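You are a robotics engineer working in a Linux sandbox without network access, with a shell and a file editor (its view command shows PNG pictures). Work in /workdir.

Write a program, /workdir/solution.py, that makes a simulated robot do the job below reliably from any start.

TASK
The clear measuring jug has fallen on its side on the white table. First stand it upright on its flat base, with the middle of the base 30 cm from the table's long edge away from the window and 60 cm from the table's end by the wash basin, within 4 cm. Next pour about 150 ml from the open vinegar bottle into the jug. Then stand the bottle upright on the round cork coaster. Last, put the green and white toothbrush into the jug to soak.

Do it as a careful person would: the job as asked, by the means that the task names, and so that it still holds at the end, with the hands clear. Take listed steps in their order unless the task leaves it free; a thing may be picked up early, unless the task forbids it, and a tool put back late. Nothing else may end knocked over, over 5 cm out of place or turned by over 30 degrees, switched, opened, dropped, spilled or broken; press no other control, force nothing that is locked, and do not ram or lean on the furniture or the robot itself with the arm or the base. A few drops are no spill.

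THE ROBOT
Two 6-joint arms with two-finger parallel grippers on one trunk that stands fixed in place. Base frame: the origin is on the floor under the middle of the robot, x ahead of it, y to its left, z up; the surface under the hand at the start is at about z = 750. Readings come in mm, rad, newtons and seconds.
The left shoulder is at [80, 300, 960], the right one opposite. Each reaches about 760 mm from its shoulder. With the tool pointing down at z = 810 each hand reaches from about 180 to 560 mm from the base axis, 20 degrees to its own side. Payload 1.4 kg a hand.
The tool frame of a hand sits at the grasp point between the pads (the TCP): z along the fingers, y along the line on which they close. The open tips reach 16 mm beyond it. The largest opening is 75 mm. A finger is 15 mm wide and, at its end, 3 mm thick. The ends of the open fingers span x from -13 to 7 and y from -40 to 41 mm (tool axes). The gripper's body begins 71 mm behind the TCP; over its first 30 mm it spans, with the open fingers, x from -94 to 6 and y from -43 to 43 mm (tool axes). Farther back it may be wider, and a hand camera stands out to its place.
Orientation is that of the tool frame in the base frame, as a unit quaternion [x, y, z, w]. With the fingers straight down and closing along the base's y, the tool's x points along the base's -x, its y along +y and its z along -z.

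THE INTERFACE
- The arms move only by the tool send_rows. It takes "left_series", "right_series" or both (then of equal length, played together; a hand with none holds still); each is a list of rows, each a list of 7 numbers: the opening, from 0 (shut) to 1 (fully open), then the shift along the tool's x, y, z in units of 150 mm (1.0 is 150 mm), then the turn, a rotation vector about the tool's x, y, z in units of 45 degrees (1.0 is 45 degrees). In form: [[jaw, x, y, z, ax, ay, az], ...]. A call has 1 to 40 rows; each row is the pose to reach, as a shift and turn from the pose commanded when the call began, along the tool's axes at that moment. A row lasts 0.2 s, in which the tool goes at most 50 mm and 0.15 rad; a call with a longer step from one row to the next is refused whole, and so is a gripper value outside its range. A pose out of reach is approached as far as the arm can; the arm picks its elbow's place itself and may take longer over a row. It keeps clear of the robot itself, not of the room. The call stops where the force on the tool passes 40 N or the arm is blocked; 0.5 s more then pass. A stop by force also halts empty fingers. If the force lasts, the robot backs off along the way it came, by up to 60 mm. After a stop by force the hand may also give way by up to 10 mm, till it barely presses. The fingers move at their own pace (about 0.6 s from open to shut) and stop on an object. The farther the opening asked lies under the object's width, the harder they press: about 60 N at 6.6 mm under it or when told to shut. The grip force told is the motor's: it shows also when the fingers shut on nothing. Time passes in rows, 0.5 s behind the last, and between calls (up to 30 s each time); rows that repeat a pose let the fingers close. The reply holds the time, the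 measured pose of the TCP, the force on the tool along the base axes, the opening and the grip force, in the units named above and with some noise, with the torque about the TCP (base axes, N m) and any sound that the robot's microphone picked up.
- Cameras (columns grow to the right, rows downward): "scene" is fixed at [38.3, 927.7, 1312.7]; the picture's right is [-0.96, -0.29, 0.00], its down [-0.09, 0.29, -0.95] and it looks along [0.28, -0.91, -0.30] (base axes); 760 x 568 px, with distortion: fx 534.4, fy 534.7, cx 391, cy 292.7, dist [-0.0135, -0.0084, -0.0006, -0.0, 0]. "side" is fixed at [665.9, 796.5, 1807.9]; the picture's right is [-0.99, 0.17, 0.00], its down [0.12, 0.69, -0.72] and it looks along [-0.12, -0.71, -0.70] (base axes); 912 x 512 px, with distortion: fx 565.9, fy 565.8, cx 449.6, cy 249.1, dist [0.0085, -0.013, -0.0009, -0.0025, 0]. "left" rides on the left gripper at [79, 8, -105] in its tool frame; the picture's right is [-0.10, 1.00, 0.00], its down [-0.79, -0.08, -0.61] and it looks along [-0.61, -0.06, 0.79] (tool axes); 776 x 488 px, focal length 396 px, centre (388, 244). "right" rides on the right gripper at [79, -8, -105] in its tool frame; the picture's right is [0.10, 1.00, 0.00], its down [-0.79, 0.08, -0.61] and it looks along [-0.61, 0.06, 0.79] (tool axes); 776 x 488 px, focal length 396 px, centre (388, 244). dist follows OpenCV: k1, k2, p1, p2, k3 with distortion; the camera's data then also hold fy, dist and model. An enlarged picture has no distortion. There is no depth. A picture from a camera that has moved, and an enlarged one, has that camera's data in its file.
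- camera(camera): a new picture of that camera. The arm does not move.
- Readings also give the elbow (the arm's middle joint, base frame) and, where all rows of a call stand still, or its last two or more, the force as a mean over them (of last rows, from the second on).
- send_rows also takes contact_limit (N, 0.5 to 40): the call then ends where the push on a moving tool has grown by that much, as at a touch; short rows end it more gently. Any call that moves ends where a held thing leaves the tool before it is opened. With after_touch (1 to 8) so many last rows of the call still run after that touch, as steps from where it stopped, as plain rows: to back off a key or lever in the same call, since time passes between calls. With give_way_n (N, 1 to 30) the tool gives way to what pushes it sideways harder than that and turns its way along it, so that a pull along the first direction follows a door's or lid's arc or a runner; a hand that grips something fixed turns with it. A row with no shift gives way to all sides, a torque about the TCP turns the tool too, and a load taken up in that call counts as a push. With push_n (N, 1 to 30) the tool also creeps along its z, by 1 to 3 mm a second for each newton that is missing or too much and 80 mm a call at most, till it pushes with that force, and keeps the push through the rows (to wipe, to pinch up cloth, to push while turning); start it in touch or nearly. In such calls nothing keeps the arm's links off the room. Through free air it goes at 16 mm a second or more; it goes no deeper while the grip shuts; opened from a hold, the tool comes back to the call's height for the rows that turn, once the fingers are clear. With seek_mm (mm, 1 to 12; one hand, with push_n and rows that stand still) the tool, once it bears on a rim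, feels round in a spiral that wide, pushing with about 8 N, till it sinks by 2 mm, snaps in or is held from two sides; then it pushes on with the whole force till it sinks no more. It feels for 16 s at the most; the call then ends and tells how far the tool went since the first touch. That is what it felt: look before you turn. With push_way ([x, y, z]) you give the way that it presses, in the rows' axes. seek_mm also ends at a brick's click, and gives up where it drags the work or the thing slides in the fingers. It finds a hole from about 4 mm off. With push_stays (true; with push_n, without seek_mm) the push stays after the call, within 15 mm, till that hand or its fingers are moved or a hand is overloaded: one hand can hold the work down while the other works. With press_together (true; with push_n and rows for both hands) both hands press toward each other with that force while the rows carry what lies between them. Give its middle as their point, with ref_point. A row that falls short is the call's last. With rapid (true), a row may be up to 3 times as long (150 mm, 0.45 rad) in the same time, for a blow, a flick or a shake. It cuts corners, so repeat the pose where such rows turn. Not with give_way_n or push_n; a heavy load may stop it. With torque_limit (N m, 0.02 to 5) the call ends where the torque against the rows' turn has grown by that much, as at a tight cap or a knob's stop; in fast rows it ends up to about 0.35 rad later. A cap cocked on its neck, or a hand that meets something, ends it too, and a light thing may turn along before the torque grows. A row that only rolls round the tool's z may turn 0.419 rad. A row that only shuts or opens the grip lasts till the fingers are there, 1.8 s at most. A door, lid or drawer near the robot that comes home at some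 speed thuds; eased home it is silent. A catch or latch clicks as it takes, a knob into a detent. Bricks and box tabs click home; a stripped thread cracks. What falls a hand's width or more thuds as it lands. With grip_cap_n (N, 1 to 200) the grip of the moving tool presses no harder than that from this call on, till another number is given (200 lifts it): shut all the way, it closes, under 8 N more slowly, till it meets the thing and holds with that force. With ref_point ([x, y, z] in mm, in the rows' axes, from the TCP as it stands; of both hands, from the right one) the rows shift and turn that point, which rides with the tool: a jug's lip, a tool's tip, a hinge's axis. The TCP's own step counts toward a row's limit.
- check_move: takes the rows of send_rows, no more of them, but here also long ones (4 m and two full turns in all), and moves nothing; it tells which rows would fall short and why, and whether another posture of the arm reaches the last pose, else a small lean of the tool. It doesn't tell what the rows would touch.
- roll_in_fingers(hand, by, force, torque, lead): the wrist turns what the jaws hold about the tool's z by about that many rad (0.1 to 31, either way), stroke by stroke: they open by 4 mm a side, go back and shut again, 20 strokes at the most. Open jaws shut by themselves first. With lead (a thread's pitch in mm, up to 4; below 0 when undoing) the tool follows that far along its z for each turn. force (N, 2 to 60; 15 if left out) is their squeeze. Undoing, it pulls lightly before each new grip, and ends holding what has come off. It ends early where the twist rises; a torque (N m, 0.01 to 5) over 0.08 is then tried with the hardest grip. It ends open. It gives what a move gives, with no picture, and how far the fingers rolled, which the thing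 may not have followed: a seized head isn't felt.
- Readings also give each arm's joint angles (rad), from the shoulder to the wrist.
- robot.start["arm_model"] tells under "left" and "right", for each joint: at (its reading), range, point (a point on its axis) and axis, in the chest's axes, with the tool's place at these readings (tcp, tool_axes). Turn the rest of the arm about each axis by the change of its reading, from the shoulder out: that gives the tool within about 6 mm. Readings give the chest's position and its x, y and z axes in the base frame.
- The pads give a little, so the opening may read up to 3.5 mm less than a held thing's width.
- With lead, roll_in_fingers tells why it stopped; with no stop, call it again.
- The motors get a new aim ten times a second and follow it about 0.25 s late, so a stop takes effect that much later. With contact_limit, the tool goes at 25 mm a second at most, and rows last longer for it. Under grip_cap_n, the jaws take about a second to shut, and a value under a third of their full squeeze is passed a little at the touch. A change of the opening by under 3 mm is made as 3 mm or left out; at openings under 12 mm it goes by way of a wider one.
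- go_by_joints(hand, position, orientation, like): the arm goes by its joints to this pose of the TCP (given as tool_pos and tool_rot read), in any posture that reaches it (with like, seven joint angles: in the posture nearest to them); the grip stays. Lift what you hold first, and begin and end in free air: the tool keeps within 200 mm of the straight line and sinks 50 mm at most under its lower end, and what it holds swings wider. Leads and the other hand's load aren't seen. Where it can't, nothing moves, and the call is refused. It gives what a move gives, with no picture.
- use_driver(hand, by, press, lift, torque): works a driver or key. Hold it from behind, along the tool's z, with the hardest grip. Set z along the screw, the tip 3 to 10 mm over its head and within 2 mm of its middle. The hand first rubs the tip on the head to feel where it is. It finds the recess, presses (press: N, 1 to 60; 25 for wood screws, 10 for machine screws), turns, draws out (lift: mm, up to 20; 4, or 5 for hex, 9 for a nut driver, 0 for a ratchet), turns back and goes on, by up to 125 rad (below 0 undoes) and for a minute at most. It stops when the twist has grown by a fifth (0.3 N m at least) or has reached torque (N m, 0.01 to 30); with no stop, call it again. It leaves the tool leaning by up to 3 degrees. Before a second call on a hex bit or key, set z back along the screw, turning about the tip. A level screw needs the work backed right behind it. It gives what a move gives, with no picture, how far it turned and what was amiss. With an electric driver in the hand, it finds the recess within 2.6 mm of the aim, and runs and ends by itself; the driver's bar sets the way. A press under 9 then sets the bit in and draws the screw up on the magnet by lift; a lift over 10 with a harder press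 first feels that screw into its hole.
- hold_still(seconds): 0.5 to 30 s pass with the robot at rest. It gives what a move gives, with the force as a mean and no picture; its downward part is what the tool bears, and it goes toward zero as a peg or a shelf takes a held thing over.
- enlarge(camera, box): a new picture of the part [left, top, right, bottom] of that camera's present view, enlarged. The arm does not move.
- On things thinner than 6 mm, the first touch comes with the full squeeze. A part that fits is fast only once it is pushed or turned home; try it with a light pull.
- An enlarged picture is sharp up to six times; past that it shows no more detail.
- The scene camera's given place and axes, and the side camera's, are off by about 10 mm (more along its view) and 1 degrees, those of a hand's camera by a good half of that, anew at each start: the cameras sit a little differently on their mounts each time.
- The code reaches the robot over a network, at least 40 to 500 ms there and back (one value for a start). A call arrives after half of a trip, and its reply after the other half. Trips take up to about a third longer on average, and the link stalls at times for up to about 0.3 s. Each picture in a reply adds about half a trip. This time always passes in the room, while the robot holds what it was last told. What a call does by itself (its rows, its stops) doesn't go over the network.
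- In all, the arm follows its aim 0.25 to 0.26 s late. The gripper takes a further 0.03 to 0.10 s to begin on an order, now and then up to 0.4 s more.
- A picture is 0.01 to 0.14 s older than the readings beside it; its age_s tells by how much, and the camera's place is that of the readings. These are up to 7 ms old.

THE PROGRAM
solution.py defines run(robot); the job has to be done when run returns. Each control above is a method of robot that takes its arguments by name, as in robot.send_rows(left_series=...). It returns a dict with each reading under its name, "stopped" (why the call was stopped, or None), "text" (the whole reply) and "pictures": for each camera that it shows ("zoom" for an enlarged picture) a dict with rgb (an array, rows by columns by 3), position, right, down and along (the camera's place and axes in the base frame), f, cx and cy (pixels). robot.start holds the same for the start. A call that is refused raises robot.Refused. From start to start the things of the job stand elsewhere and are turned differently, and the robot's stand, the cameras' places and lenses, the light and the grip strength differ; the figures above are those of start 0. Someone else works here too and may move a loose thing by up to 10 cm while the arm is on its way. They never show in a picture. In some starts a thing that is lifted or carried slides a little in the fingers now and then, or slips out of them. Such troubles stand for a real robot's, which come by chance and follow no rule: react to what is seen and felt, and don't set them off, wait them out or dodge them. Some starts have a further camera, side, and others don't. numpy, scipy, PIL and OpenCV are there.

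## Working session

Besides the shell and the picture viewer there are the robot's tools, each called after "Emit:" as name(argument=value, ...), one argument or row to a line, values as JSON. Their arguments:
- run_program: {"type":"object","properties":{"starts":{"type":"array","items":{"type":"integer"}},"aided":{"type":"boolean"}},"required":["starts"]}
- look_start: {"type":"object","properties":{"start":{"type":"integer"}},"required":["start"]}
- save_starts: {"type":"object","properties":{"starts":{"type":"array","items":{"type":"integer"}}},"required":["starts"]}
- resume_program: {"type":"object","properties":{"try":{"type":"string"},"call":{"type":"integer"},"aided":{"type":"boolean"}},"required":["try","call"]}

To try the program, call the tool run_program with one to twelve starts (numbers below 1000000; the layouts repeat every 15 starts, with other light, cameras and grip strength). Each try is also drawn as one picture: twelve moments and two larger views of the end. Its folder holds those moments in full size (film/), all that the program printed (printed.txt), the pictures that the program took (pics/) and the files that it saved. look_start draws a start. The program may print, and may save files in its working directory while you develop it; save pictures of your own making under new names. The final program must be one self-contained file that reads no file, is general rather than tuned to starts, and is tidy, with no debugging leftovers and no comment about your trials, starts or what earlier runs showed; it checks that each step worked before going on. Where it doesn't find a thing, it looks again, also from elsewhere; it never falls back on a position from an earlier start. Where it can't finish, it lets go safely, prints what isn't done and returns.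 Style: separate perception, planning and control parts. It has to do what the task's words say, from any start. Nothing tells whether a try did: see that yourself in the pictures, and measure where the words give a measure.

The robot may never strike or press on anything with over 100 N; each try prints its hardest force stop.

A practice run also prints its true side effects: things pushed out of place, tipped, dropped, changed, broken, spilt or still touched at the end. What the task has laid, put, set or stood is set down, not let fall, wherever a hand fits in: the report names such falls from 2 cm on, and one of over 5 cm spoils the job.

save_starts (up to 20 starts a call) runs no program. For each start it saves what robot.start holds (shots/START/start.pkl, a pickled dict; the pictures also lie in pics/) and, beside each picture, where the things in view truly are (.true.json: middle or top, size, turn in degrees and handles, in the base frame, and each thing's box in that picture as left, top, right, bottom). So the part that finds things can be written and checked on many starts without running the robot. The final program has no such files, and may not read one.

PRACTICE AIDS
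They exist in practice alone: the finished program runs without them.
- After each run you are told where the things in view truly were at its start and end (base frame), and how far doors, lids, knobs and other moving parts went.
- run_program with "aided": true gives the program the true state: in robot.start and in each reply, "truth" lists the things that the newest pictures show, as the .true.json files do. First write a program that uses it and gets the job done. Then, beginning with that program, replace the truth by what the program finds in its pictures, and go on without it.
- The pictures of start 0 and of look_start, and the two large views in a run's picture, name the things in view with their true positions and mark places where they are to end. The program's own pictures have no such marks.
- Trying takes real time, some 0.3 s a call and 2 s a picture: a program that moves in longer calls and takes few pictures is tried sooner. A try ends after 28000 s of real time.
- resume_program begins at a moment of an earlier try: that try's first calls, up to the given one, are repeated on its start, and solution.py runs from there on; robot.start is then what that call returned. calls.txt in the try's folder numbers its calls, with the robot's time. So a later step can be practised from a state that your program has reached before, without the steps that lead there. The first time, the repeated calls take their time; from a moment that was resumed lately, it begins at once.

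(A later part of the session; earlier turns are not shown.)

```bash
cd /workdir && cat src/d_control.py src/e_job.py
```

```text
# ======================================================================================
# Control
# ======================================================================================

class Trouble(Exception):
    """A step did not go as planned."""


class Arm:
    """Moves one arm along true tool poses. The calibration turns them into what the motors must read."""
    STIFFNESS = np.array([80, 80, 80, 10, 10, 10.0])                  # N m per rad
    DRAG = np.array([0.0025, 0.001, 0.001, 0.001, 0.004, 0.004])      # rad lost to friction without any torque

    def __init__(self, robot, side, calibration):
        self.robot, self.side, self.calibration = robot, side, calibration
        self.kinematics = calibration.kinematics[side]
        self.grip, self.load = 1.0, 0.0       # the opening asked for, and the kg that the hand bears
        self.holds, self.held = None, None    # the name of the thing in the hand, and its pose in the tool frame
        self.trim = np.zeros(6)               # what the joints need beyond the lead that is reckoned for them
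        self.read(robot.start)
        self.aim = self.reading
        self.command = self.kinematics.forward(self.reading)

    def read(self, reply):
        self.reply = reply
        self.reading = np.array(reply[self.side + "_joint angles"])[JOINTS]
        self.opening = reply[self.side + "_width"]

    @property
    def pose(self):
        return self.calibration.tool(self.side, self.reading, self.load)

    @property
    def q(self):
        return self.kinematics.inverse(self.pose)[0]

    def lead(self, q, load):
        """By how much the command must lead the soft joints to bear a load, and to overcome their friction."""
        own, total = gravity_torques(self.kinematics, q, 0.0), gravity_torques(self.kinematics, q, load)
        return (own - total) / self.STIFFNESS, self.DRAG + 0.07 * np.abs(total) / self.STIFFNESS

    def commanded(self, q):
        return self.kinematics.forward(np.clip(q, self.kinematics.low + 0.005, self.kinematics.high - 0.005))

    def send(self, commands, **options):
        """Send commanded poses as rows. Returns why the arm stopped, or None."""
        steps = inverse(self.command) @ commands
        rows = np.c_[np.full(len(steps), self.grip), steps[:, :3, 3] / 150, turn_of(steps) / (np.pi / 4)]
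        self.read(self.robot.send_rows(**{self.side + "_series": rows.tolist()}, **options))
        self.command = commands[-1]
        stopped = self.reply["stopped"] or next((str(v) for k, v in self.reply.items() if "out of reach" in k), None)
        if stopped:
            self.regain_command()
        return stopped

    def regain_command(self):
        """A stop replaces the commanded pose by one that is not told: give the arm a known one where it stands."""
        if self.opening < 1.5:
            self.load = 0.0
        self.aim, self.trim = self.reading, np.zeros(6)
        self.command = self.commanded(self.reading + 0.85 * self.lead(self.reading, self.load)[0])
        try:
            self.read(self.robot.go_by_joints(hand=self.side, position=self.command[:3, 3].tolist(),
                                              orientation=Rotation.from_matrix(self.command[:3, :3]).as_quat().tolist(),
                                              like=self.reply[self.side + "_joint angles"]))
        except self.robot.Refused:
            pass

    def drive(self, q, sag, friction, **options):
        """One call through joint readings, each led against the load and against friction."""
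        way, ways = np.zeros(6), []
        for step in np.diff(np.vstack([self.reading, q]), axis=0):
            way = np.clip(way + np.clip(step / 0.002, -0.7, 0.7), -1, 1)
            ways.append(way)
        led = q + self.trim + sag + np.array(ways) * friction
        if np.abs(sag[-1]).max() > 0.04:
            # the robot takes an arm that rests far from its command as blocked: let friction bear some of the load
            eased = led[-1] - (way + 0.5 * np.sign(sag[-1])) * friction[-1] * [0, 1, 1, 1, 0, 0]
            led = np.vstack([led, led[-1], led[-1], eased])
        commands = self.commanded(led)
        first = between(self.command, commands[0], int(row_count(self.command, commands[0])) + 2)[1:-1]
        self.aim = q[-1]
        return self.send(np.concatenate([first, commands]), **options)

    def follow(self, poses, speed=1.0, loads=None, **options):
        """Go through true tool poses, starting and ending gently. Returns why the arm stopped, or None."""
        loads = np.full(len(poses), self.load) if loads is None else loads
        q = self.calibration.readings(self.side, poses, loads)
        q += np.linspace(1, 0, len(q))[:, None] * (self.reading - q[0])
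        sag, friction = self.lead(q, loads)
        T = self.kinematics.forward(q + sag)
        done = np.r_[0, np.cumsum(np.maximum(row_count(T[:-1], T[1:]), np.abs(np.diff(q, axis=0)).max(1) / 0.14) + 1e-6)]
        calls = int(done[-1] / speed / 30) + 1
        rows = np.arange(int(done[-1] / speed / calls) + 4) + 0.5
        at = np.cumsum(np.tile(np.minimum(3, np.minimum(rows, rows[::-1])), calls))
        table = np.stack([np.interp(at / at[-1] * done[-1], done, c) for c in np.c_[q, sag, friction, loads].T], -1)
        for part in np.split(table, calls):
            self.load = part[-1, 18]
            stopped = self.drive(*np.split(part[:, :18], 3, axis=1), **options)
            if stopped:
                return stopped
        return None

    def run(self, poses, speed=1.0, loads=None):
        stopped = self.follow(poses, speed, loads)
        if stopped:
            raise Trouble(f"the {self.side} arm was stopped: {stopped}")

    def travel(self, path, speed=1.0):
        self.trim = np.zeros(6)
        self.run(self.kinematics.forward(path), speed)

    def slide(self, goal, speed=0.5):
        """A straight move to a true tool pose."""
        self.run(between(self.pose, goal, 12), speed)

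    def learn(self):
        """Take in by how much the last move fell short in free air: as weight, as far as that explains it."""
        self.trim = np.clip(self.trim + self.aim - self.reading, -0.06, 0.06)
        self.aim = self.reading
        if self.load > 0.2:
            per_kg, friction = self.lead(self.reading, 1.0)
            more = (per_kg / friction ** 2) @ self.trim / ((per_kg / friction ** 2) @ per_kg)
            self.load, self.trim = self.load + more, self.trim - more * per_kg

    def move_to(self, goal, speed=0.5, within=1.2, rounds=4):
        """A straight move, repeated until the soft joints have brought the tool to this true pose."""
        log = []
        for _ in range(rounds):
            self.slide(goal, speed)
            self.learn()
            miss = inverse(goal) @ self.pose
            log.append(round(max(np.linalg.norm(miss[:3, 3]), 100 * np.linalg.norm(turn_of(miss))), 1))  # DEBUG
            if max(np.linalg.norm(miss[:3, 3]), 100 * np.linalg.norm(turn_of(miss))) < within:
                break
        print("  move", *log, "load %.2f" % self.load)  # DEBUG

    def set_grip(self, opening, rows=4, **options):
        self.grip = float(np.clip(opening / MAX_OPENING, 0, 1))
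        self.send(np.repeat(self.command[None], rows, 0), **options)

    def wait(self, seconds):
        self.read(self.robot.hold_still(seconds=seconds))


def row_count(A, B):
    """How many rows the steps between poses take, with some room to spare."""
    return np.maximum(distance(A, B) / 40, np.linalg.norm(turn_of(inverse(A) @ B), axis=-1) / 0.12)


class Eyes:
    """Takes pictures with the hands' cameras and ties each into the calibration."""

    def __init__(self, robot, arms, calibration, scene):
        self.robot, self.arms, self.calibration, self.scene = robot, arms, calibration, scene

    def look(self, arm, tie=True):
        arm.wait(0.5)
        view = View(self.robot.camera(camera=arm.side)["pictures"][arm.side], arm.side, arm.reading, arm.opening, arm.load)
        self.calibration.add(view)
        self.mask(view)
        if tie and self.calibration.connect(len(self.calibration.views) - 1, reach=24):
            self.calibration.solve(rounds=4)
        return view

    def enlarge(self, view, points):
        """A sharper picture of the points, while the arm still stands where it took the view."""
        pixels, size = view.project(points), np.array(view.rgb.shape[1::-1], float)
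        box = size * np.clip((np.ptp(pixels, axis=0) / size).max() * 1.15, 1 / 6, 1)
        corner = np.clip((pixels.min(0) + pixels.max(0) - box) / 2, 0, size - box)
        picture = self.robot.enlarge(camera=view.side, box=np.r_[corner, corner + box].round().tolist())["pictures"]["zoom"]
        part = View(picture, view.side, view.q, view.opening, view.load, whole=view)
        self.mask(part)
        return part

    def mask(self, view):
        """Mark what the arms hide, and where known things hide the table."""
        to_camera = inverse(view.pose)
        for piece in hand_outlines(view.opening):
            view.hide(apply(inverse(self.calibration.mount(view.side)), piece), 0.015 if self.calibration.fingertips else 0.06)
        for arm in self.arms.values():
            hand = hand_spheres(arm.side, arm.opening)
            centres, radii = arm_spheres(arm.kinematics, hand, arm.q)
            for k in range(len(hand) + 3 if arm.side == view.side else 0, len(radii)):
                view.hide(apply(to_camera, skin(centres[k:k + 1], radii[k:k + 1])), 0.005)
            if arm.holds:
                self.scene[arm.holds] = arm.pose @ arm.held
        for cloud in self.scene.clouds():
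            view.hide(apply(to_camera, cloud), 0.02, view.bare)


def make_calibration(start):
    chest = np.array(start["chest position"])
    kinematics = {side: Kinematics(start["arm_model"][side], chest) for side in SIDES}
    mounts = {}
    for side in SIDES:
        picture = start["pictures"][side]
        axes = Rotation.from_matrix(np.stack([picture[k] for k in ("right", "down", "along")], -1)).as_matrix()
        tool = pose(Rotation.from_quat(start[side + "_tool_rot"]).as_matrix(), start[side + "_tool_pos"])
        mounts[side] = inverse(tool) @ pose(axes, picture["position"])
    return Calibration(kinematics, mounts)


# ======================================================================================
# The job
# ======================================================================================

# postures for the first look round; together they show each part of the table from several sides
SURVEY = {"left": [(-0.67, -0.35, 1.79, 1.31, 1.46, 1.77), (-0.60, -0.18, 1.75, 1.39, 1.02, 1.90),
                   (-0.95, -0.36, 1.85, 1.40, 1.10, 1.64), (0.89, -0.11, 1.52, 1.34, 1.62, -0.55),
                   (1.08, -0.14, 1.57, 1.05, 1.98, -1.89), (0.73, -0.36, 1.80, 1.40, 2.32, -1.87),
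                   (0.24, -0.19, 1.86, 1.18, 2.44, -1.29), (0.35, -0.11, 1.43, 1.38, 1.77, -0.59)],
          "right": [(0.03, -0.34, 1.73, 1.38, 1.37, 1.29), (-0.30, -0.31, 1.71, 1.40, 1.13, 1.79),
                    (0.46, -0.31, 1.97, 0.71, 0.81, 1.81), (0.41, -0.23, 1.70, 1.40, 2.34, -0.58),
                    (-0.08, -0.51, 1.98, 1.18, 2.03, -1.41), (0.81, 0.00, 1.29, 1.38, 1.90, -1.90),
                    (0.89, -0.17, 1.52, 1.35, 2.19, -1.79)]}
TALLEST = 270.0
FINDERS = {"jug": find_jug, "bottle": find_bottle, "brush": find_brush, "coaster": find_coaster}
OUTLINES = {"jug": jug_outline, "bottle": bottle_outline, "brush": brush_outline, "coaster": coaster_outline}
MIDDLES = {"jug": (0, 0, 72), "bottle": (0, 0, 110), "brush": (-30, 0, 0), "coaster": (0, 0, 0)}


class Skills:
    """Looking, taking and setting down, each checked by the cameras."""

    def __init__(self, robot):
        self.calibration, self.scene = make_calibration(robot.start), Scene()
        self.arms = {side: Arm(robot, side, self.calibration) for side in SIDES}
        self.eyes = Eyes(robot, self.arms, self.calibration, self.scene)
        self.unseen = [area_grid(TABLE_Z + TALLEST, 25.0).reshape(-1, 3)]

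    def other(self, arm):
        return self.arms[SIDES[1 - SIDES.index(arm.side)]]

    def space(self, arm, without=(), opening=None, loaded=True, extra=()):
        other = self.other(arm)
        if other.holds:
            self.scene[other.holds] = other.pose @ other.held
        clouds = self.scene.clouds(without=(arm.holds, *without)) + self.unseen + list(extra)
        load = apply(arm.held, Scene.SHAPES[arm.holds].points(14.0)) if arm.holds and loaded else None
        return Space(arm, other, clouds, self.scene.limits(), opening or max(arm.opening, arm.grip * MAX_OPENING), load)

    def go(self, arm, postures, speed=1.0):
        """Take the arm to the first of the postures that it has a way to. Returns its index, or None."""
        space = self.space(arm)
        up = arm.held[:3, 2] if arm.holds == "bottle" else None
        for margin in (28.0, 16.0):
            for k, q in enumerate(postures):
                path = space.route(arm.q, q, up, margin, tries=300)
                if path is not None:
                    arm.travel(path, speed * (1 if margin > 20 else 0.6))
                    return k
        return None

    def reach(self, arm, tools, speed=1.0):
        k = self.go(arm, arm.kinematics.inverse(np.array(tools))[0], speed)
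        if k is None:
            raise Trouble(f"the {arm.side} arm finds no free way")
        return k

    def park(self, arm):
        arm.grip = 1.0
        if np.abs(arm.q - PARKED).max() > 0.15:
            self.go(arm, [PARKED, PARKED + [0, -0.2, -0.2, 0, 0, 0]])

    def view_from(self, arm, target, eye, roam=40.0, roll=None, extra=(), tie=True):
        """Look at the target from about the eye. Returns the view, or None if the arm cannot get there."""
        arm.grip = 1.0
        postures = viewing_postures(self.space(arm, extra=extra), self.calibration.mount(arm.side),
                                    np.asarray(target, float), np.asarray(eye, float), roam, roll)
        return None if self.go(arm, postures[:12:4]) is None else self.eyes.look(arm, tie)

    def views_of(self, place, high=330.0):
        """New views of a place from several sides, one after the other, by the free arms."""
        arms = sorted((a for a in self.arms.values() if not a.holds), key=lambda a: np.linalg.norm(a.kinematics.base - place))
        for arm in arms:
            toward = unit((arm.kinematics.base - place) * [1, 1, 0])
            for angle, away in ((0.8, 150), (-0.8, 150), (0, 40)):
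                view = self.view_from(arm, place, place + about(2, angle) @ toward * away + high * UP)
                if view is not None:
                    yield view
            self.park(arm)

    def locate(self, name, near=None, views=()):
        """Find a thing: first round the place where it should be, then anywhere."""
        views = list(views)
        places = [] if near is None else [np.r_[near[:2], TABLE_Z + 40]]
        places += [np.array([x, y, TABLE_Z + 40]) for y in (-150, 150, -400, 400) for x in (320, 500)]
        for k, place in enumerate(places):
            for view in self.views_of(place):
                views.append(view)
                T = FINDERS[name](views[-6:], near if k == 0 else None) if len(views) > 1 else None
                if T is not None:
                    self.scene[name] = T
                    return T
        raise Trouble(f"the {name} is nowhere to be seen")

    def recheck(self, name, view):
        """The pose of a thing on the table as a close view shows it; Trouble if it is not about where it was."""
        T, outline = self.scene[name], OUTLINES[name]
        spread = [0, 0, 0 if name == "bottle" else 0.04, 4, 4, 0]
        found = fit_outline([view], outline, T, spread, MIDDLES[name], (3, 2, 1.4, 1, 0.7, 0, 0))
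        support, seen = agreement([view], outline, found)
        print("  recheck", name, np.round(found[:3, 3] - T[:3, 3], 1), round(support, 2), round(seen, 2), np.round((view.as_felt(found) - found)[:3, 3], 1))
        if support < 0.2 or distance(found, T) > 20:
            raise Trouble(f"the {name} is no longer where it was")
        self.scene[name] = slide_to_grip([view], found) if name == "brush" else found
        return view.as_felt(self.scene[name])

    def check_hold(self, arm, views, slack=1.0):
        """Fit the held thing's pose in the hand; Trouble if the hand does not hold it."""
        name, outline = arm.holds, OUTLINES[arm.holds]
        tool = views[0].pose @ inverse(self.calibration.mount(arm.side))
        start = tool @ arm.held
        spread = slack * np.array([0.04, 0.08, 0.04, 4, 1, 4])
        found = fit_outline(views, outline, start, spread, inverse(arm.held)[:3, 3], axes=tool[:3, :3])
        support, seen = agreement(views, outline, found)
        change = inverse(tool) @ found @ inverse(arm.held)
        print("  hold", name, np.round(change[:3, 3], 1), np.round(np.degrees(turn_of(change)), 1), round(support, 2), round(seen, 2), arm.opening)
        low, high = HANDLING[name].held
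        if support < 0.15 or not low <= arm.opening <= high:
            raise Trouble(f"the {name} is not in the hand")
        arm.held = inverse(tool) @ found

    def take(self, arm, name, options):
        """Grasp a thing by the first option that the arm has a way to, and lift it."""
        handling = HANDLING[name]
        self.park(self.other(arm))
        arm.grip = handling.opening / MAX_OPENING
        k = self.reach(arm, [backed(self.scene[name] @ grasp, handling.standoffs[:1])[0] for _, grasp, _ in options])
        grasp, thing = options[k][1], self.scene[name]
        for standoff in handling.standoffs:
            arm.move_to(backed(thing @ grasp, [standoff])[0])
            thing = self.recheck(name, self.eyes.look(arm))
        arm.move_to(thing @ grasp, speed=0.2)
        arm.set_grip(0, rows=6)
        arm.holds, arm.held = name, inverse(arm.pose) @ thing
        arm.held[:3, 3] = inverse(grasp)[:3, 3] * [0, 1, 0] + arm.held[:3, 3] * [1, 0, 1]
        self.lift(arm)
        self.check_hold(arm, [self.eyes.look(arm)], 0.3 if name == "bottle" else 1.0)
        return options[k]

    def lift(self, arm):
        """Raise the held thing, a little to the side where that keeps it clearer of its neighbours."""
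        space = self.space(arm)
        ways = np.vstack([[0, 0, 0], circle(0.4, 0, 8)]) + UP
        poses = shift(ways[:, None] * np.array([15, 30, 45, 60])[:, None]) @ arm.pose
        q, ok = space.solve(poses)
        score = space.clearance(q, low=100, enough=25).mean(1) + 100 * ok.all(1) + 2 * (np.arange(len(ways)) == 0)
        way = np.concatenate([np.repeat(arm.pose[None], 6, 0), poses[score.argmax()]])
        arm.run(way, 0.3, np.minimum(np.arange(len(way)) / 5, 1) * HANDLING[arm.holds].mass)
        arm.learn()
        print("  lifted", np.round((arm.pose - way[-1])[:3, 3]), "load %.2f" % arm.load)  # DEBUG

    def side_view(self, arm, target, high):
        """A view by the other hand from the side, out of this arm's way."""
        helper = self.other(arm)
        toward = unit((helper.kinematics.base - target) * [1, 1, 0])
        return self.view_from(helper, target, target + 270 * toward + high * UP, roam=50.0)

    def set_down(self, arm, options):
        """Carry the held thing over the first goal that the arm has a way to, lower it there and let go."""
        name = arm.holds
        k = self.reach(arm, [raised(goal @ inverse(arm.held), [50])[0] for _, goal in options], speed=0.6)
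        goal = options[k][1]
        arm.move_to(raised(goal @ inverse(arm.held), [25])[0], within=3.0)
        side = self.side_view(arm, apply(goal, [MIDDLES[name]])[0], 150)
        self.check_hold(arm, [self.eyes.look(arm)] + ([side] if side else []))
        arm.move_to(raised(goal @ inverse(arm.held), [8])[0], speed=0.3)
        arm.slide(raised(goal @ inverse(arm.held), [-3])[0], speed=0.1)
        print("  down", np.round((arm.pose @ arm.held - goal)[:3, 3], 1), arm.reply[arm.side + "_contact_force"])
        self.let_go(arm, goal)

    def let_go(self, arm, T):
        name, handling = arm.holds, HANDLING[arm.holds]
        self.scene[name] = T
        arm.set_grip(handling.opening, rows=5)
        arm.holds = arm.held = None
        arm.slide(backed(arm.pose, handling.standoffs[:1])[0], speed=0.3)


class Job(Skills):
    """The steps of the task."""

    def leave_start(self):
        """Draw the shut hands back and up, clear of whatever stands near them."""
        for arm in self.arms.values():
            arm.set_grip(0, rows=3)
            arm.slide(shift([-40, 0, 12]) @ arm.pose, 0.5)
            arm.slide(shift([0, 0, 105]) @ arm.pose, 0.6)
            arm.grip = 1.0
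            arm.travel(np.linspace(arm.q, PARKED, 20))

    def survey(self):
        self.leave_start()
        calibration, scene = self.calibration, self.scene
        for side, arm in self.arms.items():
            for q in SURVEY[side]:
                if self.go(arm, [np.array(q)]) is not None:
                    self.eyes.look(arm, tie=False)
            self.park(arm)
        views = list(calibration.views)
        for side in SIDES:
            own = [view for view in views if view.side == side]
            tips = find_fingertips(own)
            if tips is not None:
                calibration.fingertips[side] = own[0], tips
        calibration.register((60, 15))
        scene.corner = find_table_corner(views)
        scene["sprayer"] = find_sprayer(views)
        for name, find in FINDERS.items():
            scene[name] = find(views)
        for name in ("coaster", "bottle", "jug"):
            if scene[name] is None:
                self.locate(name)
        self.unseen = []
        for name, T in scene.poses.items():
            print(name, None if T is None else np.round(T[:3, 3]))

    def best_arm(self, name, plan):
        """The arm with the best options for a thing, and those options."""
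        choices = []
        for arm in self.arms.values():
            self.park(self.other(arm))
            options = plan(self.space(arm, without=(name, "brush"), opening=HANDLING[name].opening), self.scene)
            choices += [(options[0][0], arm, options)] if options else []
        if not choices:
            raise Trouble(f"no hand can take the {name} as it lies")
        return max(choices, key=lambda choice: choice[0])[1:]

    def stand_jug(self):
        arm, options = self.best_arm("jug", plan_jug)
        self.take(arm, "jug", options)
        goals, room = jug_goals(self.scene)
        space = self.space(arm, without=("brush",), opening=HANDLING["jug"].opening, loaded=False)
        self.set_down(arm, plan_set_down(space, "jug", goals, inverse(arm.held), room))
        T = self.locate("jug", self.scene.jug_place)
        print("jug at", np.round(T[:3, 3] - self.scene.jug_place, 1), is_upright(T))

    def take_bottle(self):
        arm = self.arms["left"]
        self.park(self.other(arm))
        options = plan_bottle(self.space(arm, without=("bottle",), opening=MAX_OPENING), self.scene, True)
        self.take(arm, "bottle", options)
```

```bash
cd /workdir && for f in harness r1 r2 off t3 p4 l2 s1 mont; do echo "## $f"; cat dev/$f.py; done; ls runs runs/014_start11 | head -60
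```

```text
## harness
# ---- development harness ----
import pickle, os, resource, time
class _Counting:
    def __init__(s, robot, n=0): s.r, s.n, s.start, s.Refused = robot, n, robot.start, robot.Refused
    def __getattr__(s, k):
        f = getattr(s.r, k)
        def call(**kw):
            out = f(**kw); s.n += 1; return out
        return call
class _P(pickle.Pickler):
    def persistent_id(s, o):
        if isinstance(o, type) and globals().get(o.__name__) is o and o.__module__ == Job.__module__: return o.__name__
        if isinstance(o, _Counting): return "robot"
def _load(path, robot=None):
    u = pickle.Unpickler(open(path, "rb")); u.persistent_load = lambda k: robot if k == "robot" else globals()[k]
    return u.load()
def _save(o, path):
    with open(path, "wb") as f: _P(f).dump(o)
def _checkpoint(job, name):
    r = job.eyes.robot; _save((job, r.n), f"cp_{name}.pkl")
    print(f"== {name}: call {r.n}, t {max(a.reply['time_s'] for a in job.arms.values()):.0f}, cpu {time.process_time():.0f}, mem {resource.getrusage(0).ru_maxrss >> 10}", flush=True)
_SENDS = []
def _patch():
    send, mask = Arm.send, Eyes.mask
    def logged(s, commands, **kw):
        q0, c0 = s.reading, s.kinematics.inverse(s.command)[0]; out = send(s, commands, **kw)
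        _SENDS.append((s.side, s.load, q0, c0, s.kinematics.inverse(commands)[0], s.reading, out, s.reply[s.side + "_contact_force"], s.reply[s.side + "_moment"])); return out
    Arm.send = logged
    def masked(s, view):
        mask(s, view); os.makedirs("views", exist_ok=True)
        _save((view, dict(s.scene.poses), {k: (a.pose, a.held) for k, a in s.arms.items()}), f"views/{s.robot.n:04d}.pkl")
    Eyes.mask = masked
def _start(robot, path=None):
    _patch(); r = _Counting(robot)
    if path is None: return Job(r)
    job, r.n = _load(path, r)
    for a in job.arms.values():
        if "load" not in vars(a): a.load, a.aim, a.trim = 0.0, a.reading, np.zeros(6)
    return job
## r1
def run(robot):
    job = _start(robot, "/workdir/runs/009_start11/cp_jug.pkl")
    try:
        job.take_bottle(); _checkpoint(job, "bottle")
        arm = job.arms["left"]; scene = job.scene; jug = scene["jug"]
        options = plan_pour(job.space(arm, opening=66, loaded=False), scene, inverse(arm.held))
        t = time.process_time()
        k = job.reach(arm, [p.poses(jug, np.array([0.0]))[0] @ inverse(arm.held) for _, p in options], 0.6)
        pour = options[k][1]; print("way", np.degrees(pour.way), options[k][0], k, time.process_time() - t)
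        tools = lambda a, b: pour.poses(jug, np.radians(np.linspace(a, b, 12))) @ inverse(arm.held)
        swept = skin(*arm_spheres(arm.kinematics, hand_spheres("left", 66), arm.kinematics.inverse(tools(0, 100))[0]))
        helper = job.other(arm); target = jug[:3, 3] + [0, 0, 40]
        toward = unit((helper.kinematics.base - target) * [1, 1, 0])
        view = job.view_from(helper, target, target + 250 * toward + 110 * UP, roam=40.0, extra=[swept])
        base = apply(jug, lathe([0, 45], [55, 55], 10))
        job.eyes.enlarge(view, base); job.pour = pour
        arm.learn(); arm.run(tools(0, 65), 0.4); arm.learn(); arm.move_to(tools(0, 65)[-1], 0.2, 3.0)
        _checkpoint(job, "pour")
        last = 65
        for tilt in (72, 76, 78, 80, 81, 82, 83, 84, 85, 86, 87, 88, 89, 90):
            arm.run(tools(last, tilt), 0.1); last = tilt
            miss = (arm.pose - tools(0, tilt)[-1])[:3, 3]; arm.learn()
            arm.wait(1.5)
            print(tilt, np.degrees(tilt_of(arm.pose @ arm.held)).round(1), miss.round(), round(arm.load, 3), arm.reply.get("sound"), [k for k in arm.reply if not k.startswith(("left", "right", "chest", "stop", "t", "pic"))])
            view = job.eyes.look(helper, tie=False); job.eyes.enlarge(view, base)
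        arm.run(tools(last, 0), 0.5); job.eyes.enlarge(job.eyes.look(helper, tie=False), base)
        _checkpoint(job, "poured")
    finally:
        _save(_SENDS, "sends.pkl")
## r2
def run(robot):
    np.set_printoptions(precision=3, suppress=True, linewidth=200)
    job = _start(robot, "/workdir/runs/009_start11/cp_bottle.pkl")
    S = pickle.load(open("/workdir/runs/009_start11/sends.pkl", "rb"))
    arm = job.arms["left"]; k = arm.kinematics
    arm.read(robot.start); arm.command = k.forward(S[58][4][-1])
    
    KP = np.array([80, 80, 80, 10, 10, 10.0])
    def ff(q, m): return -(gravity_torques(k, q, m) - gravity_torques(k, q, 0)) / KP
    def show(tag, out):
        c = k.inverse(arm.command)[0]; E = inverse(arm.command) @ arm.measured
        if out or tag[0] != " ": print(tag, "err %.0f %.3f" % (np.linalg.norm(E[:3, 3]), np.linalg.norm(turn_of(E))), (c - arm.reading)[1:4], arm.measured[[0, 2], 3].round(), arm.reply["left_contact_force"][2], out, flush=True)
    def raw(qs, tag):
        commands = k.forward(np.array(qs)); out = arm.send(commands)
        if out: print(arm.reply["text"]); arm.command = commands[-1]
        show(tag, out); return out
    q0 = arm.reading.copy(); c = k.inverse(arm.command)[0]
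    
    def sync(c):
        T = k.forward(c)
        arm.read(robot.go_by_joints(hand="left", position=T[:3, 3].tolist(), orientation=Rotation.from_matrix(T[:3, :3]).as_quat().tolist()))
        arm.command = T; show("  sync", arm.reply["stopped"])
    def rawq(qs, tag):
        t = arm.reply["time_s"]; commands = k.forward(np.array(qs)); out = arm.send(commands); arm.command = commands[-1]
        show(tag + " %.1fs" % (arm.reply["time_s"] - t), out and out[:17]); return out
    rawq(S[59][4], "59"); rawq(S[60][4], "60")
    c = S[60][4][-1]; T0 = k.forward(q0); print("dip", np.degrees(np.arcsin(-T0[2, 2])))
    def cmd(x, y, z, up, yaw=0):
        q, sl = k.inverse(pose(about(2, yaw) @ about(1, -np.radians(up)) @ T0[:3, :3], [x, y, z])); assert sl > 0, (x, y, z)
        return q + ff(q, 0.58)
    def goto(c2, n, tag):
        nonlocal c
        out = rawq(np.linspace(c, c2, n + 1)[1:], tag); c = c2
        if out: sync(c2)
        return out
    goto(cmd(560, 270, 1000, 0), 16, "to"); goto(cmd(480, 270, 1040, 0), 16, "near")
    for up in (0, 8, 16, 24):
        goto(cmd(480, 270, 1020, up - 8), 10, " prep"); goto(cmd(480, 270, 1050, up), 5, f"near up {up}")
    for x in (560, 620, 660, 700, 730):
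        goto(cmd(x + 8, 250, 1030, 0), 14, " prep"); goto(cmd(x, 250, 1060, 0), 5, f"far {x}")
## off
import sys,json,glob,pickle,types,time; sys.path.insert(0,'/workdir/dev')
src=''.join(open(f).read() for f in sorted(glob.glob('/workdir/src/[a-e]_*.py')))
exec(compile(src,'sol','exec'),globals())
np.set_printoptions(precision=2,suppress=True,linewidth=200)
def layout(s):
    T={}
    for f in glob.glob(f'/workdir/shots/{s}/pics/*.true.json'):
        for t in json.load(open(f))['things']: T[t['name']]=t
    return T
def true_jug(t):
    c=np.array(t['centre'],float); h=np.array(t['handles'][0],float)-c
    tilt=np.radians(t['tilt']); yaw=np.radians(t['yaw'])
    if t['tilt']<20: return pose(about(2,yaw),c-14.5*heading(yaw)-72.5*UP)
    a=heading(yaw-np.pi/2)*np.sin(tilt)+UP*np.cos(tilt); x=unit(h-a*(h@a))
    return pose(np.c_[x,np.cross(a,x),a],c-14.5*x-72.5*a)
def true_spray(t):
    b=lathe([0,130,200,235],[1,1,.35,.35],8) if 0 else None
    body=lathe([0,130,200,235],[45,45,16,16],6)*[1,.65,1]
    head=np.array(list(itertools.product(np.arange(-60,45,8),(-12,12),np.arange(200,272,8))))
    return apply(pose(about(2,np.radians(t['yaw'])),[t['centre'][0],t['centre'][1],750]),np.vstack([body+[8,0,0],head+[4,0,0]]))
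def plot(x,ys,lo,hi,title='',size=(380,170),grid=10):
    im=np.full((size[1],size[0],3),255,np.uint8); X=lambda x_:(np.asarray(x_)-x[0])/(x[-1]-x[0])*(size[0]-1); Y=lambda y:(hi-np.asarray(y))/(hi-lo)*(size[1]-1)
    for g in np.arange(np.ceil(x[0]/grid)*grid,x[-1],grid): cv2.line(im,(int(X(g)),0),(int(X(g)),size[1]),(220,220,220))
    for g in (0,0.5): cv2.line(im,(0,int(Y(g))),(size[0],int(Y(g))),(220,220,220))
    for y,c in zip(ys,[(255,0,0),(0,0,255),(0,0,0),(0,160,0)]): cv2.polylines(im,[np.int32(np.c_[X(x),Y(y)])],False,c,1,cv2.LINE_AA)
    cv2.putText(im,title,(size[0]-200,16),0,0.5,(0,0,0)); cv2.rectangle(im,(0,0),(size[0]-1,size[1]-1),0); return im
def sheet(tiles,cols,path='/workdir/view/a.png'):
    tiles=list(tiles)+[np.zeros_like(tiles[0])]*(-len(tiles)%cols); cv2.imwrite(path,np.vstack([np.hstack(tiles[i:i+cols]) for i in range(0,len(tiles),cols)]))
## t3
exec(open('/workdir/dev/off.py').read())
st=pickle.load(open('/workdir/shots/0/start.pkl','rb')); cal=make_calibration(st)
arms={s:types.SimpleNamespace(side=s,kinematics=cal.kinematics[s],q=PARKED) for s in SIDES}
def mkscene(T):
    sc=Scene(); tx,ty,_=T['white table']['top']; sc.corner=shift([tx-520,ty+740,750])
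    up=lambda n,z:pose(about(2,np.radians(T[n]['yaw'])),T[n]['centre'][:2]+[z])
    sc['jug']=true_jug(T['measuring jug']); sc['bottle']=up('vinegar bottle',750); sc['coaster']=up('coaster',750); sc['brush']=up('old toothbrush',755); sc['sprayer']=up('spray bottle',750)
    return sc
def sp(sc,s,name,load=None): return Space(arms[s],arms['left' if s=='right' else 'right'],sc.clouds(without=(name,'brush')),sc.limits(),HANDLING[name].opening,load)
deg=lambda a:int(np.round(np.degrees(a)))
if __name__=='__main__':
  print(len(jug_grasps()),len(bottle_grasps()))
  for s in range(15):
    sc=mkscene(layout(s)); t=time.time(); out=[]
    o={a:plan_jug(sp(sc,a,'jug'),sc) for a in SIDES}; a=max(o,key=lambda a:o[a][0][0] if o[a] else -1); r,g,goal=o[a][0]
    out.append(f"jug {a[0]} {r:.2f} at {deg(np.arctan2(g[1,3],g[0,3]))} sl {deg(np.arccos(-g[2,2]))} yaw {deg(np.arctan2(goal[1,0],goal[0,0]))}")
    sc['jug']=goal; S=sp(sc,'left','bottle'); o=plan_bottle(S,sc,True)
    if o:
        r,g,_=o[0]; w=sc['bottle']@g; p=plan_pour(S,sc,g)[0]; c=plan_set_down(S,'bottle',coaster_goals(sc),g)[0]; cw=c[1]@g
        out.append(f"bot {r:.2f} h{g[2,3]:.0f} dip {deg(np.arcsin(-g[2,2]))} {'dn' if g[2,0]<0 else 'up'} az {deg(np.arctan2(w[1,2],w[0,2]))} pour {p[0]:.2f} way {deg(p[1].way)} spin {deg(p[1].spin+np.arctan2(g[1,2],g[0,2]))} z {p[1].heights[14]-145:.0f} set {c[0]:.2f} az {deg(np.arctan2(cw[1,2],cw[0,2]))}")
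    else: out.append('bot none')
    sc['bottle']=coaster_goals(sc)[0]
    o={a:plan_brush(sp(sc,a,'brush'),sc) for a in SIDES}
    out.append('brush '+' '.join(f"{a[0]} {o[a][0][0]:.2f} {deg(np.arcsin(o[a][0][1][0,2]))}" for a in o if o[a]))
    print(s,' | '.join(out),round(time.time()-t))
## p4
exec(open('/workdir/dev/off.py').read())
exec(open('/workdir/dev/harness.py').read())
job,n=_load('runs/009_start4/cp_survey.pkl'); views=job.calibration.views
print(len(views)); F=job.scene['jug']; tj=true_jug(layout(4)['measuring jug']); print(F[:3,3],tj[:3,3], job.scene.corner[:3,3])
pivot, yaws = (0, 0, Jug.HEIGHT / 2), np.radians(np.arange(0, 360, 12))
places = area_grid(TABLE_Z + Jug.radius(pivot[2]) + 2, 10.0).reshape(-1, 3)
t=time.time(); lying = jug_candidates(views, places, lambda p: lying_jug(p[:, None], yaws), 12); print(time.time()-t)
for T in list(lying)+[tj]:
    u=viewing(views, apply(T,[pivot])[0],50); G=fit_outline(u,jug_body,T,[0.03, 0.03, 0.08, 6, 6, 2.5],pivot)
    per=[agreement(u,lambda e,n,k=k:[jug_body(e,n)[k]],G)[0] for k in range(4)]
    print(apply(G,[pivot])[0].round(),G[:3,2],np.round(agreement(u,jug_body,G),2),round(confidence(views,jug_body,G),2),np.round(per,2))
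tiles=[]
for v in views:
    im=v.rgb[...,::-1].copy()
    for p in v.project(apply(tj,Jug.points(25))): cv2.circle(im,tuple(np.int32(np.clip(p,-1e4,1e4))),1,(0,0,255),-1)
    if v.sees(apply(tj,[pivot])).any() or 0: tiles.append(cv2.resize(im,None,fx=.6,fy=.6,interpolation=cv2.INTER_AREA))
sheet(tiles,3)
## l2
exec(open('/workdir/dev/off.py').read())
exec(open('/workdir/dev/harness.py').read())
import os
R='runs/014_start11/views/'; fs=sorted(os.listdir(R))
V=[(f,*_load(R+f)) for f in fs if f>='0119']
Z=[v[1] for v in V if v[1].whole is not None]; ref=Z[0]; jug=V[0][2]['jug']
t=time.time(); T=fit_outline([ref.whole,ref],jug_body,jug,[0,0,0,3,3,1.5],(0,0,0),(2,1.4,1,.7,0,0)); print((T-jug)[:3,3],agreement([ref],jug_body,T),agreement([ref.whole],jug_body,T),time.time()-t)
H=np.arange(-2,50,0.25)
def profile(v,T):
    out=[]
    for h in H:
        s,px=edge_support(v,lambda e,n:[ring(Jug.radius(h)-Jug.WALL,h,72)],T[None]); out.append(s[0])
    return np.array(out)
eye=apply(inverse(T),[ref.position])[0]; c=heading((np.arange(72)+.5)*2*np.pi/72)@unit(eye*[1,1,0])
tiles=[]
for v in Z[:1]+Z[9:]:
    v.whole=ref.whole
    f=lambda v:(blur(v.grey,1)-blur(v.grey,5))*v.mask
    d,r=cv2.phaseCorrelate(f(ref),f(v)); v.centre=ref.centre+d
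    P=profile(v,T); tiles.append(plot(H,[P[:,c>0.3].mean(1),P[:,c<-0.3].mean(1),P.mean(1)],-.2,.9,'%.2f'%r))
sheet(tiles,4)
im=Z[-1].rgb[...,::-1].copy()
for h,col in ((2,(0,255,0)),(20,(0,0,255))):
    for p in Z[-1].project(apply(T,circle(Jug.radius(h)-Jug.WALL,h,40))): cv2.circle(im,tuple(np.int32(p.round())),1,col,-1)
cv2.imwrite('view/b.png',im)
## s1
exec(open('/workdir/dev/t3.py').read().split("if __name__")[0])
np.set_printoptions(precision=3)
S=pickle.load(open(sys.argv[1]+'/sends.pkl','rb'))
for i,(side,load,q0,c0,C,q1,out,F,M) in enumerate(S):
    if load>0.5:
        k=cal.kinematics[side]; E=inverse(k.forward(C[-1]))@k.forward(q1); mv=inverse(k.forward(c0))@k.forward(C[-1]); E0=inverse(k.forward(C[-1]))@k.forward(q0)
        print(i,len(C),'move %3.0f %.2f'%(np.linalg.norm(mv[:3,3]),np.linalg.norm(turn_of(mv))),'err0 %3.0f %.2f'%(np.linalg.norm(E0[:3,3]),np.linalg.norm(turn_of(E0))),'err %3.0f %.2f'%(np.linalg.norm(E[:3,3]),np.linalg.norm(turn_of(E))),C[-1]-q1,'STOP' if out else '')
## mont
import cv2,numpy as np,sys,glob
def mont(ims,cols,w,out,labels=None):
    r=[]
    for i,im in enumerate(ims):
        im=cv2.resize(im,(w,int(round(w*ims[0].shape[0]/ims[0].shape[1]))),interpolation=cv2.INTER_AREA)
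        cv2.putText(im,str(labels[i] if labels else i),(4,16),0,0.5,(0,255,255),1); r.append(im)
    while len(r)%cols: r.append(np.zeros_like(r[0]))
    cv2.imwrite(out,np.vstack([np.hstack(r[i:i+cols]) for i in range(0,len(r),cols)]))
if __name__=='__main__':
    fs=sys.argv[3:]
    mont([cv2.imread(f) for f in fs],int(sys.argv[1]),int(sys.argv[2]),'/workdir/view/a.png',[f.split('/')[-1][:-4] for f in fs])
runs:
002_start5
003_start2
004_start11
005_start2
006_start4
007_start0
007_start1
007_start10
007_start14
007_start3
007_start6
008_start2
009_start11
009_start2
009_start4
010_start11
011_start11
012_start11
013_start11
014_start11

runs/014_start11:
calls.txt
cp_bottle.pkl
cp_pour.pkl
cp_poured.pkl
film
film.png
pics
printed.txt
sends.pkl
solution.py
views
```

View /workdir/runs/014_start11/film.png

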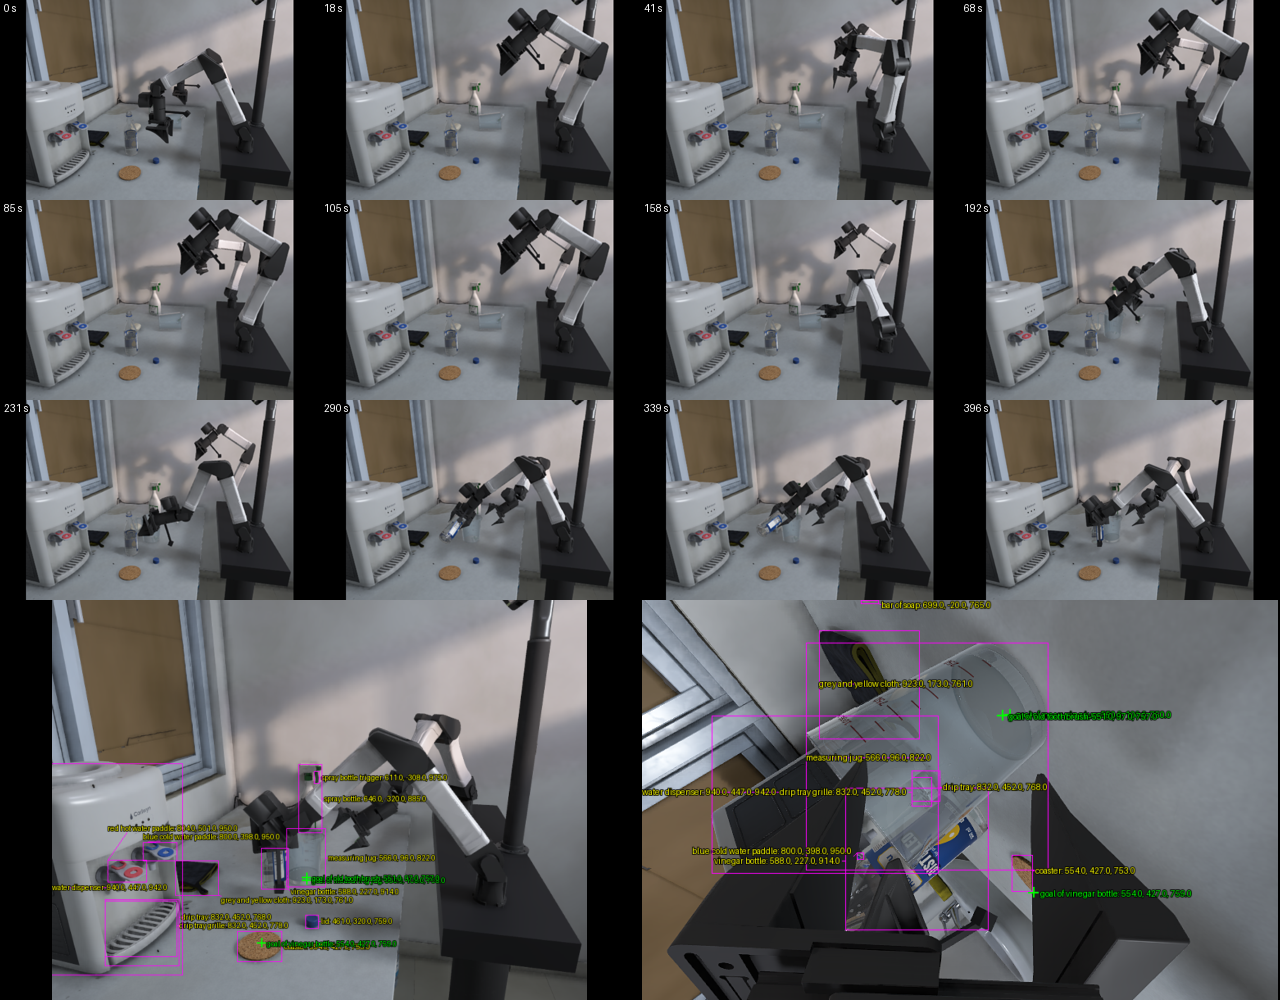

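```bash
cd /workdir && cat runs/014_start11/printed.txt; cat runs/009_start11/printed.txt; python3 dev/t3.py
```

```text
  move 2.7 2.4 1.3 1.8 load 0.00
  recheck bottle [7.5 0.8 0. ] 0.41 0.69 [ 0. -0.  0.]
  move 2.9 2.4 1.5 2.5 load 0.00
  recheck bottle [-7.3  0.9  0. ] 0.47 0.64 [ 0. -0.  0.]
  move 2.2 2.0 3.6 0.8 load 0.00
  lifted [-1.  1. -4.] load 0.66
  hold bottle [-2.7  0.5  1.9] [-0.5  0.6  1.1] 0.64 0.28 63.4
== bottle: call 115, t 263, cpu 7, mem 294
way 255.00000000000003 1.2990805465508855 0 0.7757698809999996
  move 6.3 2.8 load 0.80
== pour: call 123, t 290, cpu 11, mem 302
72 72.3 [-1.  1.  1.] 0.781 None []
76 76.1 [ 0. -1.  1.] 0.766 None []
78 77.9 [-0.  0. -1.] 0.778 None []
80 80.3 [1. 0. 0.] 0.75 None []
81 80.9 [-1. -1. -1.] 0.768 None []
82 82.1 [-0.  1. -0.] 0.761 None []
83 83.1 [-0.  1. -1.] 0.771 None []
84 84.2 [ 0. -0.  2.] 0.748 None []
85 85.0 [ 0. -0.  1.] 0.752 None []
86 86.0 [ 1. -0.  1.] 0.737 None []
87 87.0 [-2.  0. -4.] 0.761 None []
88 88.4 [1. 1. 1.] 0.712 None []
89 89.0 [0. 1. 1.] 0.712 None []
90 90.3 [ 1. -1.  3.] 0.661 None []
== poured: call 197, t 395, cpu 14, mem 302
sprayer [ 662. -300.  750.]
jug [547. -46. 797.]
bottle [607. 283. 750.]
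brush [ 436. -253.  755.]
coaster [545. 440. 750.]
== survey: call 55, t 105, cpu 51, mem 432
  move [ 0.2 -0.8 -0.7] [ 0.4 -0.5  0.1] -> [ 0.2 -0.8 -0.7] [ 0.4 -0.5  0.1] [0. 0. 0. 0. 0. 0.]
  recheck jug [-2.3  0.3  0. ] 0.57 0.62 [-2.8 -0.8  0.4]
  move [ 0.4  3.6 -3. ] [-0.6  0.1 -0.5] -> [ 0.  -0.8 -0.1] [ 0.2 -0.2  0.1] [-0.004  0.013 -0.012  0.006  0.001 -0.004]
  recheck jug [0.5 0.3 0. ] 0.53 0.59 [-1.4  1.6 -0.1]
  move [0.8 2.1 0.2] [-0.1  0.  -0.2] -> [0.3 0.4 1. ] [ 0.  -0.  -0.1] [-0.002  0.016 -0.01   0.003  0.002 -0.005]
  hold jug [-5.7 -1.2  8.9] [-3.6  2.6 -0.2] 0.56 0.42 5.1
  move [ -4.7 -24.6   5.1] [ 3.2 -0.5  1.5] -> [-0.3  1.2  0.2] [-0.1 -0.1 -0.2] [-0.001 -0.024 -0.017 -0.035  0.015 -0.013]
  hold jug [-11.7  -1.2  11.3] [2.6 0.  3.9] 0.55 0.61 5.1
  move [-17.1  -0.9  -7.9] [-0.4 -2.4  1.2] -> [-2.6  1.2 -0.1] [-0.3 -0.5  0. ] [-0.005 -0.003  0.002 -0.038 -0.006  0.011]
  hold jug [ 14.9   2.1 -17.8] [-2.7 -4.7 -3.3] 0.48 1.32 5.1
  move [1.7 1.9 0.4] [-0.4 -0.5 -0.6] -> [ 0.5 -0.1  0.5] [ 0.1  0.1 -0.2] [-0.005  0.002 -0.016 -0.02  -0.013  0.002]
  down [ 3.4 -1.2  1.3] [0.1, -1.5, 0.7]
jug at [-0.4 -1.5  0. ] True
== jug: call 93, t 216, cpu 70, mem 432
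  move [-3.8 -1.7  0.3] [ 0.2 -0.2 -0.2] -> [ 0.5  0.4 -0.9] [-0.  -0.1 -0.2] [-0.001  0.007  0.007 -0.007  0.002 -0.006]
  recheck bottle [6.5 2.6 0. ] 0.42 0.69 [ 0.  0. -0.]
  move [ 1.5  0.3 -2.7] [-0.3 -0.2 -0. ] -> [ 0.1 -0.2 -0.4] [-0.2 -0.1  0.1] [-0.003  0.011 -0.007  0.006 -0.005 -0.007]
  recheck bottle [-4.9  1.1  0. ] 0.45 0.65 [-0. -0.  0.]
  move [ 1.4 -0.4  0.3] [-0.2  0.1  0.1] -> [ 0.2 -0.5  0.5] [0.3 0.  0.2] [-0.002  0.005 -0.006  0.005  0.    -0.001]
  hold bottle [-8.9  0.2  6.6] [-1.7 11.1  1.1] 0.6 0.33 62.9
  move [60.   0.6 -3.7] [-0.1  9.2  0.3] -> [46.7  0.6 -7.9] [-0.1  8.6  0.2] [0. 0. 0. 0. 0. 0.]
  hold bottle [-6.5 -5.2  4.9] [-3.1  1.1  3.5] 0.55 0.44 62.9
== bottle: call 118, t 271, cpu 77, mem 432
way 255.00000000000003 1.2990805465508855
== pour: call 123, t 312, cpu 181, mem 432
50 48.7 [-1.6, 0.0, -7.0] [-0.17, 0.08, -0.03] None ['stopped', 'text', 'time_s', 'chest position', 'chest axes', 'stops so far', 'pictures']
55 53.3 [-2.3, 0.1, -5.9] [-0.22, 0.05, 0.01] None ['stopped', 'text', 'time_s', 'chest position', 'chest axes', 'stops so far', 'pictures']
58 56.2 [-2.0, 1.5, -4.8] [-0.28, 0.04, -0.01] None ['stopped', 'text', 'time_s', 'chest position', 'chest axes', 'stops so far', 'pictures']
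61 59.3 [-1.4, 0.1, -5.5] [-0.24, 0.01, -0.06] None ['stopped', 'text', 'time_s', 'chest position', 'chest axes', 'stops so far', 'pictures']
64 62.4 [0.9, 0.1, -5.7] [-0.2, 0.04, -0.01] None ['stopped', 'text', 'time_s', 'chest position', 'chest axes', 'stops so far', 'pictures']
67 65.2 [1.0, 0.1, -5.9] [-0.23, 0.02, -0.06] None ['stopped', 'text', 'time_s', 'chest position', 'chest axes', 'stops so far', 'pictures']
70 68.2 [0.9, 0.4, -7.4] [-0.26, -0.02, -0.04] None ['stopped', 'text', 'time_s', 'chest position', 'chest axes', 'stops so far', 'pictures']
73 71.3 [2.7, 0.6, -8.1] [-0.21, 0.0, -0.03] None ['stopped', 'text', 'time_s', 'chest position', 'chest axes', 'stops so far', 'pictures']
76 74.1 [4.7, -0.6, -7.8] [-0.22, 0.03, -0.06] None ['stopped', 'text', 'time_s', 'chest position', 'chest axes', 'stops so far', 'pictures']
79 76.9 [3.1, -0.2, -9.5] [-0.24, 0.02, -0.05] None ['stopped', 'text', 'time_s', 'chest position', 'chest axes', 'stops so far', 'pictures']
== poured: call 180, t 402, cpu 183, mem 432
140 12
0 jug l 1.30 at 75 sl 55 yaw -30 | bot 0.63 h90 dip 34 up az -88 pour 1.30 way 255 spin 22 z 40 set 1.30 az 60 | brush l 0.81 -15 r 0.43 24 5
1 jug l 1.30 at 90 sl 55 yaw -50 | bot 1.30 h105 dip 18 dn az -63 pour 1.29 way 255 spin 45 z 41 set 1.30 az -40 | brush l 0.43 36 r 1.30 -15 6
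2 jug l 1.30 at 75 sl 55 yaw 20 | bot 1.30 h105 dip 18 dn az -37 pour 1.30 way 255 spin 45 z 41 set 1.30 az -20 | brush l 0.76 24 r 1.30 -15 7
3 jug l 0.97 at 45 sl 55 yaw -10 | bot 0.63 h90 dip 34 up az -91 pour 1.26 way 255 spin 22 z 41 set 1.30 az -70 | brush l 0.49 24 r 0.38 12 6
4 jug l 1.22 at 75 sl 45 yaw 10 | bot 1.30 h105 dip 18 dn az -40 pour 1.30 way 255 spin 45 z 40 set 1.30 az 20 | brush r 1.29 24 7
5 jug l 1.30 at 105 sl 55 yaw -60 | bot 1.22 h105 dip 18 dn az -66 pour 1.27 way 255 spin 45 z 40 set 1.30 az -40 | brush r 0.80 0 6
6 jug l 1.29 at 75 sl 55 yaw -60 | bot 0.90 h91 dip 18 dn az 52 pour 1.30 way 255 spin 45 z 44 set 1.21 az 30 | brush r 1.30 0 6
7 jug l 1.30 at 90 sl 55 yaw 10 | bot 1.30 h105 dip 18 dn az -80 pour 1.30 way 240 spin 45 z 40 set 1.30 az -40 | brush r 1.23 0 6
8 jug l 0.96 at 75 sl 55 yaw -60 | bot 0.92 h105 dip 18 dn az -79 pour 1.30 way 240 spin 45 z 41 set 1.30 az -10 | brush r 0.58 24 5
9 jug l 1.30 at 90 sl 45 yaw 10 | bot 1.25 h105 dip 18 dn az -41 pour 1.30 way 255 spin 45 z 41 set 0.96 az -10 | brush l 0.88 -15 r 0.86 0 6
10 jug l 1.22 at 75 sl 45 yaw 20 | bot 0.63 h90 dip 34 up az -78 pour 1.30 way 255 spin 22 z 40 set 1.30 az 100 | brush  5
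11 jug l 1.30 at 90 sl 45 yaw -40 | bot 1.30 h105 dip 18 dn az 9 pour 1.30 way 255 spin 45 z 41 set 1.30 az 0 | brush r 1.30 0 6
12 jug l 1.30 at 75 sl 55 yaw -20 | bot 1.30 h105 dip 18 dn az -8 pour 1.30 way 255 spin 45 z 41 set 1.30 az 10 | brush r 1.30 0 5
13 jug l 1.20 at 90 sl 45 yaw -40 | bot 0.96 h105 dip 18 dn az -77 pour 1.29 way 255 spin 45 z 40 set 0.90 az 50 | brush r 0.42 36 5
14 jug l 1.30 at 75 sl 55 yaw 20 | bot 1.30 h105 dip 18 dn az -47 pour 1.30 way 255 spin 45 z 41 set 1.30 az 60 | brush l 0.65 -15 r 1.30 -15 6
```

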